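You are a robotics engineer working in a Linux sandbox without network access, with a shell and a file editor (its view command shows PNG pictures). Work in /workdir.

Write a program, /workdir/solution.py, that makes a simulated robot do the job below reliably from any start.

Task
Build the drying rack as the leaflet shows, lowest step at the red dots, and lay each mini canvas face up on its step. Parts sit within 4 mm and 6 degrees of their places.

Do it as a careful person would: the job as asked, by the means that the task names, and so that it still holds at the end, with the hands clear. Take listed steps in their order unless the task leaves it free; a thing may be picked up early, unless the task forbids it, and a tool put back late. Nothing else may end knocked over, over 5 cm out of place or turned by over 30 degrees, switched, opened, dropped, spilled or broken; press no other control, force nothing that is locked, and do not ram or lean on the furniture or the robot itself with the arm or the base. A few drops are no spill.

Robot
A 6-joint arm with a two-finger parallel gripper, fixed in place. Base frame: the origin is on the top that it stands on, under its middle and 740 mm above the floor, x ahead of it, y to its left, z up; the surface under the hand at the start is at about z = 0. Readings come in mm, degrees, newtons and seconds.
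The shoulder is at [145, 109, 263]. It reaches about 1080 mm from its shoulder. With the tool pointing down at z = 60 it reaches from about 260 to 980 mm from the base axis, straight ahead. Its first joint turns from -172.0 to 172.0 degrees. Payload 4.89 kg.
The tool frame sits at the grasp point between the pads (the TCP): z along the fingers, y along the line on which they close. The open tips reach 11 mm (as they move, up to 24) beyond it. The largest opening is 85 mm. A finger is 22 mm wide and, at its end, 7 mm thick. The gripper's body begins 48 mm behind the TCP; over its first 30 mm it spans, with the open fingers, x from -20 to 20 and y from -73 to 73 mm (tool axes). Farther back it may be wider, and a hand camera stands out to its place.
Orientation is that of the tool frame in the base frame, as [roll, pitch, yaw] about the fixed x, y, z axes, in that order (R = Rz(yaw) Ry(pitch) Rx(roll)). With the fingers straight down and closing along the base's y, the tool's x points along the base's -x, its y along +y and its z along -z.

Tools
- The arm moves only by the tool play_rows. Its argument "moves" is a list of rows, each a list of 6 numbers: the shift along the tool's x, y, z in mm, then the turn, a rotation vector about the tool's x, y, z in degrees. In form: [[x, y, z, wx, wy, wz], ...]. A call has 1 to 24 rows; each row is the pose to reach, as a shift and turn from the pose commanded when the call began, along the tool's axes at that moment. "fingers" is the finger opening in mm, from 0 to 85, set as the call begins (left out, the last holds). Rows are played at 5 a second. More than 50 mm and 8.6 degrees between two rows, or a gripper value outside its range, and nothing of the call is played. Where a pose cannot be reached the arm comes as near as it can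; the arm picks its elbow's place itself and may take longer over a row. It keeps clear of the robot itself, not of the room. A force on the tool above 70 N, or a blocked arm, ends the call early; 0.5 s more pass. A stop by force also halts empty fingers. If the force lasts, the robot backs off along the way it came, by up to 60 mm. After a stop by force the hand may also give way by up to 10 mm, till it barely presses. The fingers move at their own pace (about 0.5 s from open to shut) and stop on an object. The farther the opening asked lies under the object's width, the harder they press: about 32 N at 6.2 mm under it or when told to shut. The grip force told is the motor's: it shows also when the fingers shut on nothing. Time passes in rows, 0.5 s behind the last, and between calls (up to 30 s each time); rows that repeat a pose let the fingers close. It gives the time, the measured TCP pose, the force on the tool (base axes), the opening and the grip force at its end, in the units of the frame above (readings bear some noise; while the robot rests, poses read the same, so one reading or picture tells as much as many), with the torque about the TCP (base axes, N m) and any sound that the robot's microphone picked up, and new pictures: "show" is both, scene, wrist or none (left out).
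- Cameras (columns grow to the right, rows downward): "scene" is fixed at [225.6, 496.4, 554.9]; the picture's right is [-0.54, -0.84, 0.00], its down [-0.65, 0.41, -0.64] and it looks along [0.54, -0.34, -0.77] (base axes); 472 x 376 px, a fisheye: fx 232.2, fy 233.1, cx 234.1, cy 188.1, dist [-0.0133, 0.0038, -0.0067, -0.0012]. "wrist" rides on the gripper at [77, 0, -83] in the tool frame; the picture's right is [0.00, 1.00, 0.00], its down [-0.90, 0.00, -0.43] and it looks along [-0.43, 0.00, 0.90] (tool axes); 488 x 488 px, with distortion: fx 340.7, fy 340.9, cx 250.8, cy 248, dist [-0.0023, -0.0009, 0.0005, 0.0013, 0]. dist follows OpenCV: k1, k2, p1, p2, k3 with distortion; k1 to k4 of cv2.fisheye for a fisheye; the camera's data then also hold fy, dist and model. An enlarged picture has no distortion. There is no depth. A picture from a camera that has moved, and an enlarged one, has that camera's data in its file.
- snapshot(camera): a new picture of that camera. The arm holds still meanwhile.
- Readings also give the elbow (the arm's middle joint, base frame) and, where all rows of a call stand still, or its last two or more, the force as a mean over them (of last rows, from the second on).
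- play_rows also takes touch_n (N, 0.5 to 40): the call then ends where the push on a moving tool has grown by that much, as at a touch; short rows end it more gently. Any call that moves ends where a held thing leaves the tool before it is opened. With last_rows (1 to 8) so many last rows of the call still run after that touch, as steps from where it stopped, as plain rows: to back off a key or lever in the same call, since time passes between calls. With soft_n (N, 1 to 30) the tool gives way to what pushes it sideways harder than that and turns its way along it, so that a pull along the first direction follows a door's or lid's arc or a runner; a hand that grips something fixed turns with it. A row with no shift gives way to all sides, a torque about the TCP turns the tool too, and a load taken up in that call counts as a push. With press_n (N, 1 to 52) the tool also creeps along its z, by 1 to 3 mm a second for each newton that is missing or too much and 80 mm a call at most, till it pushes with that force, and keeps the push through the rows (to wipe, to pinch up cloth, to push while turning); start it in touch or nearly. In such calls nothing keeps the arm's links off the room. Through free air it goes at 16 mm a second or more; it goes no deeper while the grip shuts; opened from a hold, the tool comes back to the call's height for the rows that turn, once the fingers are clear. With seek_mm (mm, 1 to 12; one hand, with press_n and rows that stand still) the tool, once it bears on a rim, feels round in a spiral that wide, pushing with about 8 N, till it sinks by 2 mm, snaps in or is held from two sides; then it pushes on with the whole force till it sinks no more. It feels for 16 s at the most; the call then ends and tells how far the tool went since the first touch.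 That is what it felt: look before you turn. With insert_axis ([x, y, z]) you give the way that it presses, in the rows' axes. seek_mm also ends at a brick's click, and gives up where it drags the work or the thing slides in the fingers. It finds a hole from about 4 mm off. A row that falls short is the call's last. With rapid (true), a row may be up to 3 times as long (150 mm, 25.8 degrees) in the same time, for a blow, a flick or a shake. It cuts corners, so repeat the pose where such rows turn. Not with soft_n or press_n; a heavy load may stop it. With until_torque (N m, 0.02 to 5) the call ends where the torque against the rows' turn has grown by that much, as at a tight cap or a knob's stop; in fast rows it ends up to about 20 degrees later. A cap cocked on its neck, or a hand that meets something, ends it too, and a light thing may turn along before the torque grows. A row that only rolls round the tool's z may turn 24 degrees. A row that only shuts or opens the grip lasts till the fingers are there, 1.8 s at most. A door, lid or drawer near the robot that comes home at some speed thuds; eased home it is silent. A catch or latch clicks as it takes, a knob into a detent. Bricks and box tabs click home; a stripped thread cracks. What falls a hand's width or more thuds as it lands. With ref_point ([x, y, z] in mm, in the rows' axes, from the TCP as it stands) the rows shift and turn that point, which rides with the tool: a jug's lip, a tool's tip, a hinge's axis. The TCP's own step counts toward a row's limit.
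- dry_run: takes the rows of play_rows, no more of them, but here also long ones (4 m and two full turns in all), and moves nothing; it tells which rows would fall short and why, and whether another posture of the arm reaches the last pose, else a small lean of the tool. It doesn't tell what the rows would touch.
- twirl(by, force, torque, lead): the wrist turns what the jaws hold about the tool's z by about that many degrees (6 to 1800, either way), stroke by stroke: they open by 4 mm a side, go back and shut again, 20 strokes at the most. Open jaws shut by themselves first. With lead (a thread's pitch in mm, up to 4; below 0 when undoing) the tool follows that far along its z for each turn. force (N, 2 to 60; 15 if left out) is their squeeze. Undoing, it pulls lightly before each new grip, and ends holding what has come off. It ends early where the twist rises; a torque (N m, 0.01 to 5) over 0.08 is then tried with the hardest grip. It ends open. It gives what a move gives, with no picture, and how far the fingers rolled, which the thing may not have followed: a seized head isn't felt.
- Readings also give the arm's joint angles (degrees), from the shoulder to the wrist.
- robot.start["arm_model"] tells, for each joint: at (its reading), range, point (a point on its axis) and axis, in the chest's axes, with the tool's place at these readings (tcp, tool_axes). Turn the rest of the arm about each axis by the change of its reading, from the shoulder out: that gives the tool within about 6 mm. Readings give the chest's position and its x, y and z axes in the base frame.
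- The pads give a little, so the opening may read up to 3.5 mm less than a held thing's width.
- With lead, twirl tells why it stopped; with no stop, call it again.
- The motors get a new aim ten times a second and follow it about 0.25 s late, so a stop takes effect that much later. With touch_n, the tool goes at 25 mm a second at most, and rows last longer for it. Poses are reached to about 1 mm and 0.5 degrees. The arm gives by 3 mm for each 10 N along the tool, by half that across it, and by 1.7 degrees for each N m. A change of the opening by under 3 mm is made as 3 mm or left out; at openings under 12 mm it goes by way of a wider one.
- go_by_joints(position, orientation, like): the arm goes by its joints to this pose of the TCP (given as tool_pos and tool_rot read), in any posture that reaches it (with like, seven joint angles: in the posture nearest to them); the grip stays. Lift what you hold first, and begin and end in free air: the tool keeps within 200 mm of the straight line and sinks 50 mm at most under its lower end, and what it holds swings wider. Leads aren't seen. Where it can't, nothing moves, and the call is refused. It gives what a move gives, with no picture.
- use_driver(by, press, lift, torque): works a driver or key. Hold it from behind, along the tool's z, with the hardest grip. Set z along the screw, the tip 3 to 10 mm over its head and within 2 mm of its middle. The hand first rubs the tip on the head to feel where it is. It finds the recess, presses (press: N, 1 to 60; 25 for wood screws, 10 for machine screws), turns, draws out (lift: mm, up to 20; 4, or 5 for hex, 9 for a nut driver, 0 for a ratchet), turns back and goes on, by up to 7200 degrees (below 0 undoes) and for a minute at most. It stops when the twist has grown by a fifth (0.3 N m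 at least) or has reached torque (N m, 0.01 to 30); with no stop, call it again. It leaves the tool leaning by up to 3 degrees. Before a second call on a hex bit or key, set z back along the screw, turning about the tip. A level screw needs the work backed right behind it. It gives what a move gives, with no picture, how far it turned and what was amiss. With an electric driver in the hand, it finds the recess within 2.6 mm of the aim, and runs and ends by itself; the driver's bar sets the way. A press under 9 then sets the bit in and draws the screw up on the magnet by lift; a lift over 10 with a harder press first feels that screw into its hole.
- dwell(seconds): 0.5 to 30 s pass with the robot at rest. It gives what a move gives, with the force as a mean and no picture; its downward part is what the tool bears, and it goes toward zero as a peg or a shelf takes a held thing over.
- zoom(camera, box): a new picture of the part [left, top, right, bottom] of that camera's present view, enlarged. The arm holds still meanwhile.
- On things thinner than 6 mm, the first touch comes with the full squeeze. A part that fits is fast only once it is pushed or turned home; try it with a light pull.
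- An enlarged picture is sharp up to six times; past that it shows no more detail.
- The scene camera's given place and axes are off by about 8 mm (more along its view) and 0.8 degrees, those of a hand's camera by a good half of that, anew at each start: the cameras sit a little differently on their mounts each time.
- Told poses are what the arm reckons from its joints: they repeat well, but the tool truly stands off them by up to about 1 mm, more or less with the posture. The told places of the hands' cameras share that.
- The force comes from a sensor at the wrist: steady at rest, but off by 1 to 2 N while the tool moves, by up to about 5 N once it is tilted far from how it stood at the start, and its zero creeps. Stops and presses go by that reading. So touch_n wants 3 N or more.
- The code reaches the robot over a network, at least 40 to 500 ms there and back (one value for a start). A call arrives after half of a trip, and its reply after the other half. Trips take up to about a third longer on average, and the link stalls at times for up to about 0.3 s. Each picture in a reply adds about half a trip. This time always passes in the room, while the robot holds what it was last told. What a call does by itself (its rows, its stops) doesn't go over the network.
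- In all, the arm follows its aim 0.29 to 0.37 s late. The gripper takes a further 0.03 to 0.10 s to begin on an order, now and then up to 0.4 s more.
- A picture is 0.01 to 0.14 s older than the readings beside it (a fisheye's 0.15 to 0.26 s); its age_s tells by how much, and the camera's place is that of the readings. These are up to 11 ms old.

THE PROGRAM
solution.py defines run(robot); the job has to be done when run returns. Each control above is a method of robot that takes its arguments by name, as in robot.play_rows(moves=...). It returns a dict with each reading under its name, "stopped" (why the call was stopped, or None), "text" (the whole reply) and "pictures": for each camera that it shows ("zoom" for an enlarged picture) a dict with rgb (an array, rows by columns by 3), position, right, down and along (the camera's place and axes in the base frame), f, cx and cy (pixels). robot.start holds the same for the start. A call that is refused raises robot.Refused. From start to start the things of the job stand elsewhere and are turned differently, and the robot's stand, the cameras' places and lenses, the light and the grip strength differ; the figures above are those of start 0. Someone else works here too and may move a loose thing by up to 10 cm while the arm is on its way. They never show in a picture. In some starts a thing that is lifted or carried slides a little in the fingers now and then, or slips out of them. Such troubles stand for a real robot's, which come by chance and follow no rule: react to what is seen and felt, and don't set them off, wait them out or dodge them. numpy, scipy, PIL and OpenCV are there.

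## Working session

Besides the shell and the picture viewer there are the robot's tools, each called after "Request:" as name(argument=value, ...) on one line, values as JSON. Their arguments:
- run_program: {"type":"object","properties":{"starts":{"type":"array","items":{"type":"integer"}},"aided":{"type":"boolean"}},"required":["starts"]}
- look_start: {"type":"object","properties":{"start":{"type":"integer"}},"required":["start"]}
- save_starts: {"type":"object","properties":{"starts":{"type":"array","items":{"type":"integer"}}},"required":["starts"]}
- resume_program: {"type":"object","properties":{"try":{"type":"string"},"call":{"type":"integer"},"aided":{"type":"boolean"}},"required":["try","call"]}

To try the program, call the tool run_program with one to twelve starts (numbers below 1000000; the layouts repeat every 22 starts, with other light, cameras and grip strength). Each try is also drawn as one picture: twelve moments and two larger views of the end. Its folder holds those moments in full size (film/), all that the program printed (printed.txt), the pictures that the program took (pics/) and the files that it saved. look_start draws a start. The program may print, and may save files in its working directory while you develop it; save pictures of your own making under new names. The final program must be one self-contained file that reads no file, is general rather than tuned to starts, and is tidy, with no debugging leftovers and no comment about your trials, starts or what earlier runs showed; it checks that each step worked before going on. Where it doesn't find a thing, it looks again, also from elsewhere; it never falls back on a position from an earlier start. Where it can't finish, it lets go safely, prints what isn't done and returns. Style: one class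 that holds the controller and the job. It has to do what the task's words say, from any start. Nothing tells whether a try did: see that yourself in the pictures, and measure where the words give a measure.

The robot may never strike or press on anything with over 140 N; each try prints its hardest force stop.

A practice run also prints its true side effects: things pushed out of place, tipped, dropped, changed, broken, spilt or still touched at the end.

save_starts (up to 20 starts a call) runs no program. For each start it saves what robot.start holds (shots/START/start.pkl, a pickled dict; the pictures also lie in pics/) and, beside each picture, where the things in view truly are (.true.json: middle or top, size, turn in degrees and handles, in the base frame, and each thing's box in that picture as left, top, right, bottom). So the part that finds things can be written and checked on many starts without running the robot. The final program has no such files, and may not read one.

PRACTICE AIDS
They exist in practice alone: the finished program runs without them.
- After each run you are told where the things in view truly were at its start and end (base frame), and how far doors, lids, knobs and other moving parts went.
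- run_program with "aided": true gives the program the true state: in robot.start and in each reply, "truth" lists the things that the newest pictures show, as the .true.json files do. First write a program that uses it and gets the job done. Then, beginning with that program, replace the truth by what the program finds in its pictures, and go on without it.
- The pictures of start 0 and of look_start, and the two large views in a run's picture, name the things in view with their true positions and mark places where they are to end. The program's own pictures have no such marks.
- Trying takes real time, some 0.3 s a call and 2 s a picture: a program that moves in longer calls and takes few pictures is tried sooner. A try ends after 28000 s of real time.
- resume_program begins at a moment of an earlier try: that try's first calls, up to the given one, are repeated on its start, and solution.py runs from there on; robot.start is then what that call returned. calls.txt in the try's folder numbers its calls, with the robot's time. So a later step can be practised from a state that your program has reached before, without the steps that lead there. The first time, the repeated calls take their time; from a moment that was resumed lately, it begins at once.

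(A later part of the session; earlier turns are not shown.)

```bash
cd /workdir && ls && ls dev runs | head -60 && cat dev/p1_geom.py
```

```text
dev
mont.py
pics
runs
shots
solution.py
start0
tab.py
dev:
aided1.py
ba.py
cal0.npy
collect.py
events.py
lib.py
meas.py
p1_geom.py
reach.py
showlog.py

runs:
002_start1
003_start0
004_start0
005_start0
006_start0
007_start0
008_start1
008_start2
008_start3
008_start4
008_start5
008_start6
009_start17
"""Builds the drying rack from the leaflet and lays the three mini canvases on it.

Poses are 4x4 matrices in the robot's base frame, in millimetres; angles are in degrees.
The rack's frame lies on the table under the middle of the oak base, with x pointing away
from the red dots and y to the left.
"""
from itertools import product
from types import SimpleNamespace

import cv2
import numpy as np
from numpy.linalg import inv, norm
from scipy.ndimage import gaussian_filter1d
from scipy.spatial.transform import Rotation


# ---------------------------------------------------------------- rigid motions

def shift(x=0.0, y=0.0, z=0.0):
    pose = np.eye(4)
    pose[:3, 3] = x, y, z
    return pose


def twist(steps):
    """Poses from rows of a shift and a rotation vector."""
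    steps = np.asarray(steps, float)
    poses = np.zeros(steps.shape[:-1] + (4, 4))
    poses[..., :3, :3] = Rotation.from_rotvec(steps[..., 3:], degrees=True).as_matrix()
    poses[..., :3, 3] = steps[..., :3]
    poses[..., 3, 3] = 1
    return poses


def untwist(poses):
    turns = Rotation.from_matrix(poses[..., :3, :3]).as_rotvec(degrees=True)
    return np.concatenate([poses[..., :3, 3], turns], -1)


def turn(axis, degrees):
    return twist(np.eye(6)[3 + "xyz".index(axis)] * degrees)


def apply(poses, points):
    return np.asarray(points, float) @ np.swapaxes(poses[..., :3, :3], -1, -2) + poses[..., None, :3, 3]


def unit(vectors):
    return vectors / np.maximum(norm(vectors, axis=-1, keepdims=True), 1e-9)


def dot(a, b):
    return (a * b).sum(-1)


def apart(a, b):
    """Distance and angle between two poses."""
    step = untwist(inv(a) @ b)
    return norm(step[:3]), norm(step[3:])


def heading(pose):
    return np.degrees(np.arctan2(pose[1, 0], pose[0, 0]))


def eased(rows):
    """Fractions of a move that starts and ends gently, in a little more than so many rows."""
    count = int(np.ceil(rows)) + 2
    sizes = np.minimum(np.minimum(np.arange(1, count + 1), np.arange(count, 0, -1)), 2.5)
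    return np.cumsum(sizes) / sizes.sum()


def line(start, end, step=34.0):
    move = untwist(inv(start) @ end)
    return start @ twist(np.outer(eased(max(norm(move[:3]) / step, norm(move[3:]) / 6)), move))


def to_segment(points, a, b):
    along = np.clip(dot(points - a, b - a) / np.maximum(dot(b - a, b - a), 1e-9), 0, 1)
    return norm(points - a - along[..., None] * (b - a), axis=-1)


def to_box(points, box):
    """Signed distance to a box given as x0, x1, y0, y1, z0, z1."""
    out = np.maximum(np.subtract(box[0::2], points), np.subtract(points, box[1::2]))
    return norm(np.maximum(out, 0), axis=-1) + np.minimum(out.max(-1), 0)


# ---------------------------------------------------------------- the arm and its hand

DOWN = np.diag([-1.0, 1.0, -1.0, 1.0])
UP = np.array([0.0, 0.0, 1.0])
UPPER_ARM, FOREARM, SHOULDER_OFFSET, WRIST_OFFSET, WRIST_LINK, TOOL_LENGTH = 425, 392, 138, 134, 100, 242
POLE = np.array([-70.0, -157.0])
PLINTH = (-130, 150, -200, 131, 0, 100)


def tip_reach(gap):
    """How far the finger tips stand beyond the TCP at this opening."""
    return np.sqrt(57 ** 2 - (gap / 2 - 5.5) ** 2) - 33


def hand_spheres(gap):
    """Centres (tool frame) and radii of spheres that cover the hand with a little to spare."""
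    half, tip = gap / 2, tip_reach(gap)
    spheres = [(80, 0, -96, 36), (52, 0, -125, 25)]
    spheres += [(0, 0, z, radius) for z, radius in ((-118, 44), (-150, 48), (-195, 52), (-242, 68))]
    for x, side in product((-1, 0, 1), (-1, 1)):
        spheres += [(10 * x, side * (half + y), tip - back, 1) for y, back in product((1, 6.5), (1, 10, 20))]
        spheres += [(6 * x, side * (half + 9), tip - 28, 6), (6 * x, side * (half + 16), tip - 47, 11),
                    (6 * x, side * max(half + 21, 52), -62, 13)]
        spheres += [(12 * x, side * y, z, 9) for y, z in product((0, 16, 32), (-57, -74))]
    spheres = np.array(spheres, float)
    return spheres[:, :3], spheres[:, 3]


def posture(poses, hub):
    """The arm's posture for tool poses: its margin to the robot itself and to its joints' ends,
    the last joint's angle, and the places of the wrist's first links."""
    x, y, z = (poses[..., :3, k] for k in range(3))
    wrist = poses[..., :3, 3] - TOOL_LENGTH * z - hub
    radius = np.hypot(wrist[..., 0], wrist[..., 1])
    pan = np.arctan2(wrist[..., 1], wrist[..., 0]) - np.arcsin(WRIST_OFFSET / np.maximum(radius, WRIST_OFFSET))
    out = np.stack([np.cos(pan), np.sin(pan), 0 * pan], -1)
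    left = np.cross(UP, out)
    link = unit(np.cross(z, left))
    inner = wrist - WRIST_LINK * link
    span = np.hypot(dot(inner, out), inner[..., 2]) + 1e-6
    lift = np.arctan2(dot(inner, out), inner[..., 2]) - np.arccos(
        np.clip((UPPER_ARM ** 2 + span ** 2 - FOREARM ** 2) / (2 * UPPER_ARM * span), -1, 1))
    roll = np.degrees(np.arctan2(dot(y, link), -dot(x, link)))
    shoulder = hub + SHOULDER_OFFSET * left
    rise = UPPER_ARM * (np.sin(lift)[..., None] * out + np.cos(lift)[..., None] * UP)
    inner, elbow = hub + inner, hub + rise
    forearm_end = inner - WRIST_OFFSET * left
    margins = [to_segment(inner, shoulder, shoulder + rise) - 138, UPPER_ARM + FOREARM - 12 - span,
               radius - WRIST_OFFSET - 20, 4 * (175 - abs(roll)), 400 * (0.98 - abs(dot(z, left)))]
    for a, b in ((shoulder, shoulder + rise), (shoulder + rise, elbow), (elbow, forearm_end)):
        margins.append(to_segment(POLE, a[..., :2], b[..., :2]) - (72 if b is forearm_end else 85))
    for point, size in (((77, 0, -95), 111), ((0, 40, -60), 120), ((0, -40, -60), 120),
                        ((0, 0, -150), 155), ((0, 0, -240), 155), ((0, 0, 0), 100)):
        point = apply(poses, [point])[..., 0, :]
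        margins += [to_segment(point, a, b) - size
                    for a, b in ((shoulder, shoulder + rise), (hub, shoulder), (hub, hub * [1, 1, 0.4]))]
        margins.append(to_box(point, PLINTH) - (size - 70))
    return SimpleNamespace(margin=np.min(margins, 0), roll=roll, links=np.stack([inner, forearm_end], -2))


def to_polar(pose, hub):
    """A tool pose as azimuth, radius and height about the first joint, two leans and the hand's spin."""
    x, y = pose[:2, 3] - hub[:2]
    azimuth = np.degrees(np.arctan2(y, x))
    axes = turn("z", -azimuth) @ pose
    lean = unit(np.cross(-UP, axes[:3, 2])) * np.degrees(np.arccos(np.clip(-axes[2, 2], -1, 1)))
    spin = heading(DOWN @ twist(np.r_[0, 0, 0, -lean]) @ axes)
    spin += 360 * np.round((posture(pose, hub).roll - spin) / 360)
    return np.array([azimuth, np.hypot(x, y), pose[2, 3], lean[0], lean[1], spin])


def from_polar(polar, hub):
    azimuth, radius, height, lean_x, lean_y, spin = np.moveaxis(np.asarray(polar, float), -1, 0)
    none = 0 * azimuth
    return (shift(*hub[:2]) @ twist(np.stack([none] * 5 + [azimuth], -1))
            @ twist(np.stack([radius, none, height, lean_x, lean_y, none], -1))
            @ DOWN @ twist(np.stack([none] * 5 + [spin], -1)))


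def sweep(start, end, hub):
    """Poses that swing the tool round the first joint between two polar poses."""
    change = end - start
    length = np.hypot(np.radians(change[0]) * max(start[1], end[1]), norm(change[1:3]))
    angle = abs(change[0] - change[5]) + norm(change[3:5])
    return from_polar(start + np.outer(eased(max(length / 34, angle / 6)), change), hub)
```

```bash
cd /workdir && cat dev/collect.py && cat dev/events.py
```

```text
import pickle
class Job:
    def __init__(s, robot):
        s.robot = robot; s.r = {}; s.note(robot.start); s.aim = s.tool.copy(); s.log = []; s.pics = []
        s.hub = np.array([60., 0, 263]); s.mount = None
        p = robot.start['pictures']['wrist']; C = shift(*p['position']); C[:3, :3] = np.array([p['right'], p['down'], p['along']]).T
        s.mount = inv(s.tool) @ C
    def note(s, r):
        s.r = r = {**s.r, **r}; s.tool = shift(*r['tool_pos']); s.tool[:3, :3] = Rotation.from_euler('xyz', r['tool_rot'], degrees=True).as_matrix()
    def play(s, poses, **k):
        a0 = s.aim
        for i in range(0, len(poses), 22):
            c = np.array(poses[i:i + 22])
            s.note(s.robot.play_rows(moves=untwist(inv(s.aim) @ c).tolist(), **k)); s.aim = c[-1]; s.watch('play')
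            if s.r['stopped']:
                s.aim = s.tool.copy()
                if 'touch_n' not in k: s.log.append(('plan', 'stop', s.r['text']))
                if 'touch_n' in k or 'force' in s.r['stopped']: return False
        if apart(s.aim, s.tool)[0] > 1.5: s.note(s.robot.play_rows(moves=[[0] * 6] * 2))
        if apart(s.aim, s.tool)[0] > 1.5 or apart(s.aim, a0)[0] > 100: s.aim = s.tool.copy()
        return True
    def move(s, T, step=34, **k): return s.play(list(line(s.aim, T, step)) + [T], **k)
    def transit(s, T, z=310):
        best = None
        for rmin in (0, 300, 360, 420):
            g = [np.maximum(to_polar(X, s.hub), [-999, rmin, z, -999, -999, -999]) for X in (s.aim, T)]
            path = np.concatenate([line(s.aim, from_polar(g[0], s.hub)), sweep(*g, s.hub), line(from_polar(g[1], s.hub), T), [T]])
            m = min(posture(path, s.hub).margin.min(), 25) - rmin / 100
            if best is None or m > best[0]: best = m, path
        return s.play(best[1])
    def fingers(s, g): s.play([s.aim] * 3, fingers=g)
    def truth(s, name):
        out = []
        for t in s.r['truth']:
            if name in t['name']:
                c, y = t['centre'], t['yaw']
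                if 'rail' in name: T = shift(*c) @ turn('z', y)
                elif 'canvas' in name: T = shift(*c) @ turn('z', y + 180)
                else: T = shift(c[0], c[1], t['foot_top_z'][0]) @ turn('z', y + 90)
                out.append((T, t))
        return out
    def watch(s, tag):
        s.log.append((tag, s.r['time'], s.r['tool_pos'], s.r['tool_rot'], s.r['finger_gap'], s.r['ft_force'], s.r['stopped'], [(t['name'], t['centre'], t['yaw'], t['tilt']) for t in s.r['truth']]))
    def snap(s, tag, box=None):
        r = s.robot.snapshot(camera='wrist') if box is None else s.robot.zoom(camera='wrist', box=box)
        s.note(r); s.pics.append((tag, list(r['pictures'].values())[0], s.tool.copy(), s.r['finger_gap'], r['truth']))
    def view(s, target, dist, roll=0, off=(0, 0)):
        az = np.degrees(np.arctan2(target[1], target[0] - 60)); c = []; cost = []
        for tx, ty, sp in product(range(-40, 41, 10), range(-50, 21, 10), range(-180, 180, 30)):
            C = shift(*target) @ turn('z', az) @ twist([0, 0, 0, tx, ty, 0]) @ turn('z', sp) @ DOWN @ turn('z', 90) @ shift(z=-dist) @ turn('x', -10)
            c.append(C @ inv(s.mount)); cost.append(np.hypot(tx - off[0], ty - off[1]) + abs((sp - roll + 180) % 360 - 180) / 4)
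        c = np.array(c); W = apply(c, [[0, 0, -242]])[:, 0]
        cost = np.array(cost) + 3 * np.maximum(25 - posture(c, s.hub).margin, 0) + np.maximum(norm(W[:, :2] - target[:2], axis=1) - 130, 0) * (norm(W[:, :2] - [60, 0], axis=1) > 440)
        s.transit(c[cost.argmin()])
    def carry(s, name, start, goal, grasps, width, opening, lift, hover, n=0):
        if n > 3: return
        grasps_ = grasps
        G = np.array([g[1] for g in grasps]); pick = start @ G; place = np.array([goal @ turn('x', g[2]) @ g[1] for g in grasps])
        m = np.min([posture(t, s.hub).margin for t in (pick, shift(z=lift) @ pick, place, shift(z=lift) @ place)], 0)
        k = np.argmin([g[0] for g in grasps] + 3 * np.maximum(18 - m, 0)); pick, place = pick[k], place[k]
        if m[k] < 0: print(name, 'unreachable'); return
        again = lambda T: s.carry(name, T, goal, grasps, width, opening, lift, hover, n + 1)
        def nearest(T):
            c = s.truth(name); return min(c, key=lambda t: norm((t[0] - T)[:3, 3])) if c else (T, {'tilt': 0})
        s.transit(shift(z=130) @ pick); s.fingers(opening)
        for z in (100, 80, 60, hover):
            if z >= hover: s.move(shift(z=z) @ pick, 8)
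        s.snap(name + ' hover')
        if apart(nearest(start)[0], start)[0] > 4: return again(nearest(start)[0])
        s.move(pick, 2, touch_n=5); s.watch(name + ' down')
        if apart(nearest(start)[0], start)[0] > 4: return again(nearest(start)[0])
        s.fingers(max(0, width - 7)); s.watch(name + ' grip')
        s.move(shift(z=lift) @ pick, 6); s.watch(name + ' lifted')
        if s.r['finger_gap'] > width - 4: s.transit(shift(z=lift) @ place, 310 if width > 40 else 250); s.watch(name + ' carried')
        if s.r['finger_gap'] > width - 4: s.move(shift(z=22) @ place, 8); s.snap(name + ' held')
        if s.r['finger_gap'] < width - 4:
            s.snap(name + ' lost'); s.robot.dwell(seconds=2); s.note(s.robot.snapshot(camera='scene')); s.watch('lost'); print(name, 'LOST'); return
        s.move(shift(z=-3) @ place, 1.5, touch_n=5); s.watch(name + ' touch')
        s.fingers(opening if width < 40 else width + 8); s.move(s.aim @ shift(z=-45), 12); s.watch(name + ' left')
    def run(s):
        s.move(shift(z=max(0, 330 - s.aim[2, 3])) @ s.aim); seen = {}
        for az, spin in ((-68, 55), (-60, 0), (-20, 0), (20, 0), (60, 0), (72, -45)):
            s.transit(from_polar([az, 360, 600, 0, 3, spin], s.hub)); s.snap('survey')
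            for n in ('oak base', 'drip tray', 'stepped side', 'wooden rail', 'green mini canvas', 'magenta mini canvas', 'violet mini canvas'):
                if len(s.truth(n)) >= len(seen.get(n, [])): seen[n] = [t[0] for t in s.truth(n)]
        rack = seen['oak base'][0]
        for roll, d, off in ((0, 400, (0, 0)), (80, 330, (0, 0)), (-80, 330, (0, 0)), (0, 330, (0, 20)), (0, 480, (20, 0))):
            s.view(rack[:3, 3] + [0, 0, 29], d, roll, off); s.snap('base', [70, 15, 420, 365])
        for n, z, d in (('drip tray', 10, 320), ('stepped side', 90, 320), ('wooden rail', 14, 340)):
            c = np.mean([T[:3, 3] for T in seen[n]], 0); c[2] = z
            for off in ((0, 0), (15, 0)):
                s.view(c, d, 0, off); s.snap(n + ' top', [80, 25, 410, 355])
        for n in ('green', 'magenta', 'violet'):
            s.view(seen[n + ' mini canvas'][0][:3, 3], 330); s.snap(n + ' top', [120, 60, 380, 320])
        grip = lambda x, z, lean, flip, w: shift(x, 0, z) @ turn('y', lean) @ DOWN @ turn('z', flip) @ shift(z=-tip_reach(w))
        tray = seen['drip tray'][0]
        if tray[:3, 0] @ rack[:3, 0] < 0: tray = tray @ turn('z', 180)
        s.carry('drip tray', tray, rack @ shift(z=29), [(abs(l) + f / 20, grip(-10 * np.tan(np.radians(l)), 9, l, f, 20), 0) for l in (0, 10, 15, 20, 25, 30) for f in (0, 180)], 20, 45, 50, 30)
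        for T, v in zip(sorted(seen['stepped side'], key=lambda T: (inv(rack) @ T)[1, 3]), (-88, 88)):
            s.carry('stepped side', T, rack @ shift(0, v, 13), [(abs(l) + f / 20, grip(6 - l * .6, 69, l, f, 9), 0) for l in (0, 5, 10, 15) for f in (0, 180)], 9, 24, 50, 38)
        for T, (u, z) in zip(seen['wooden rail'], ((-88, 77), (-56, 77), (-16, 107), (16, 107), (56, 137), (88, 137))):
            g = [(abs(r), grip(-12 if f == 0 else 12, -4.5, 0, f, 12), r) for r in (0, 10, 20, 25, 30, 35) for f in (0, 180)]
            s.carry('wooden rail', T, rack @ shift(u, 0, z) @ turn('z', 90), g, 12, 26, 35, 17)
        s.view(rack[:3, 3] + [0, 0, 100], 340); s.snap('rack', [70, 15, 420, 365])
        for n, u, z in (('green', -72, 91.5), ('magenta', 0, 121.5), ('violet', 72, 151.5)):
            n += ' mini canvas'
            g = [(abs(l) + abs(e) / 3 + 30 * (abs(l) > 15 and (l > 0) == (f > 0)), grip(e, -6.5 + 11 * abs(np.sin(np.radians(l))), l, f, 51), 0) for l in (0, 15, -15, 25, -25, 32, -32, 40, -40) for f in (0, 180) for e in (0, 30 * np.sign(l))]
            s.carry(n, seen[n][0], rack @ shift(u, 0, z) @ turn('z', 90), g, 51, 66, 35, 22)
        s.fingers(85); s.view(rack[:3, 3] + [0, 0, 100], 340); s.snap('rack', [70, 15, 420, 365])
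        s.play([s.aim @ turn('y', -6 * k) @ shift(z=-20 * k) for k in range(1, 5)]); s.watch('end')
def run(robot):
    j = Job(robot)
    try: j.run()
    finally: pickle.dump(j.log, open('log.pkl', 'wb')); pickle.dump(j.pics, open('pics.pkl', 'wb'))
import pickle,sys,numpy as np
from scipy.spatial.transform import Rotation as Rot
for d in sys.argv[1:]:
    L=[l for l in pickle.load(open(d+'/log.pkl','rb')) if l[0]!='plan'];print('==',d,round(L[-1][1]))
    prev=None
    for l in L:
        tag,t,p,r,g,f,st,now=l;R=Rot.from_euler('xyz',r,degrees=True)
        if prev and t>prev[1]:
            R0=Rot.from_euler('xyz',prev[3],degrees=True)
            for n,c,y,tl in now:
                c=np.array(c);old=[x for x in prev[7] if x[0]==n]
                if len(old)<sum(x[0]==n for x in now): continue
                o=min(old,key=lambda x:np.linalg.norm(c-x[1]))
                if np.linalg.norm(c-o[1])<2.5 and abs(y-o[2])<3: continue
                rel=R.inv().apply(c-p);o2=min(old,key=lambda x:np.linalg.norm(rel-R0.inv().apply(np.array(x[1])-prev[2])));rel0=R0.inv().apply(np.array(o2[1])-prev[2])
                if np.linalg.norm(rel-rel0)<2.2: continue
                print(' t%d-%d'%(prev[1],t),n[:12],o2[1:],'->',(c.tolist(),y,tl),'inhand',np.round(rel0),np.round(rel),'tcp',np.round(p),'gap',prev[4],g,(st or '')[:40])
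        prev=l
```

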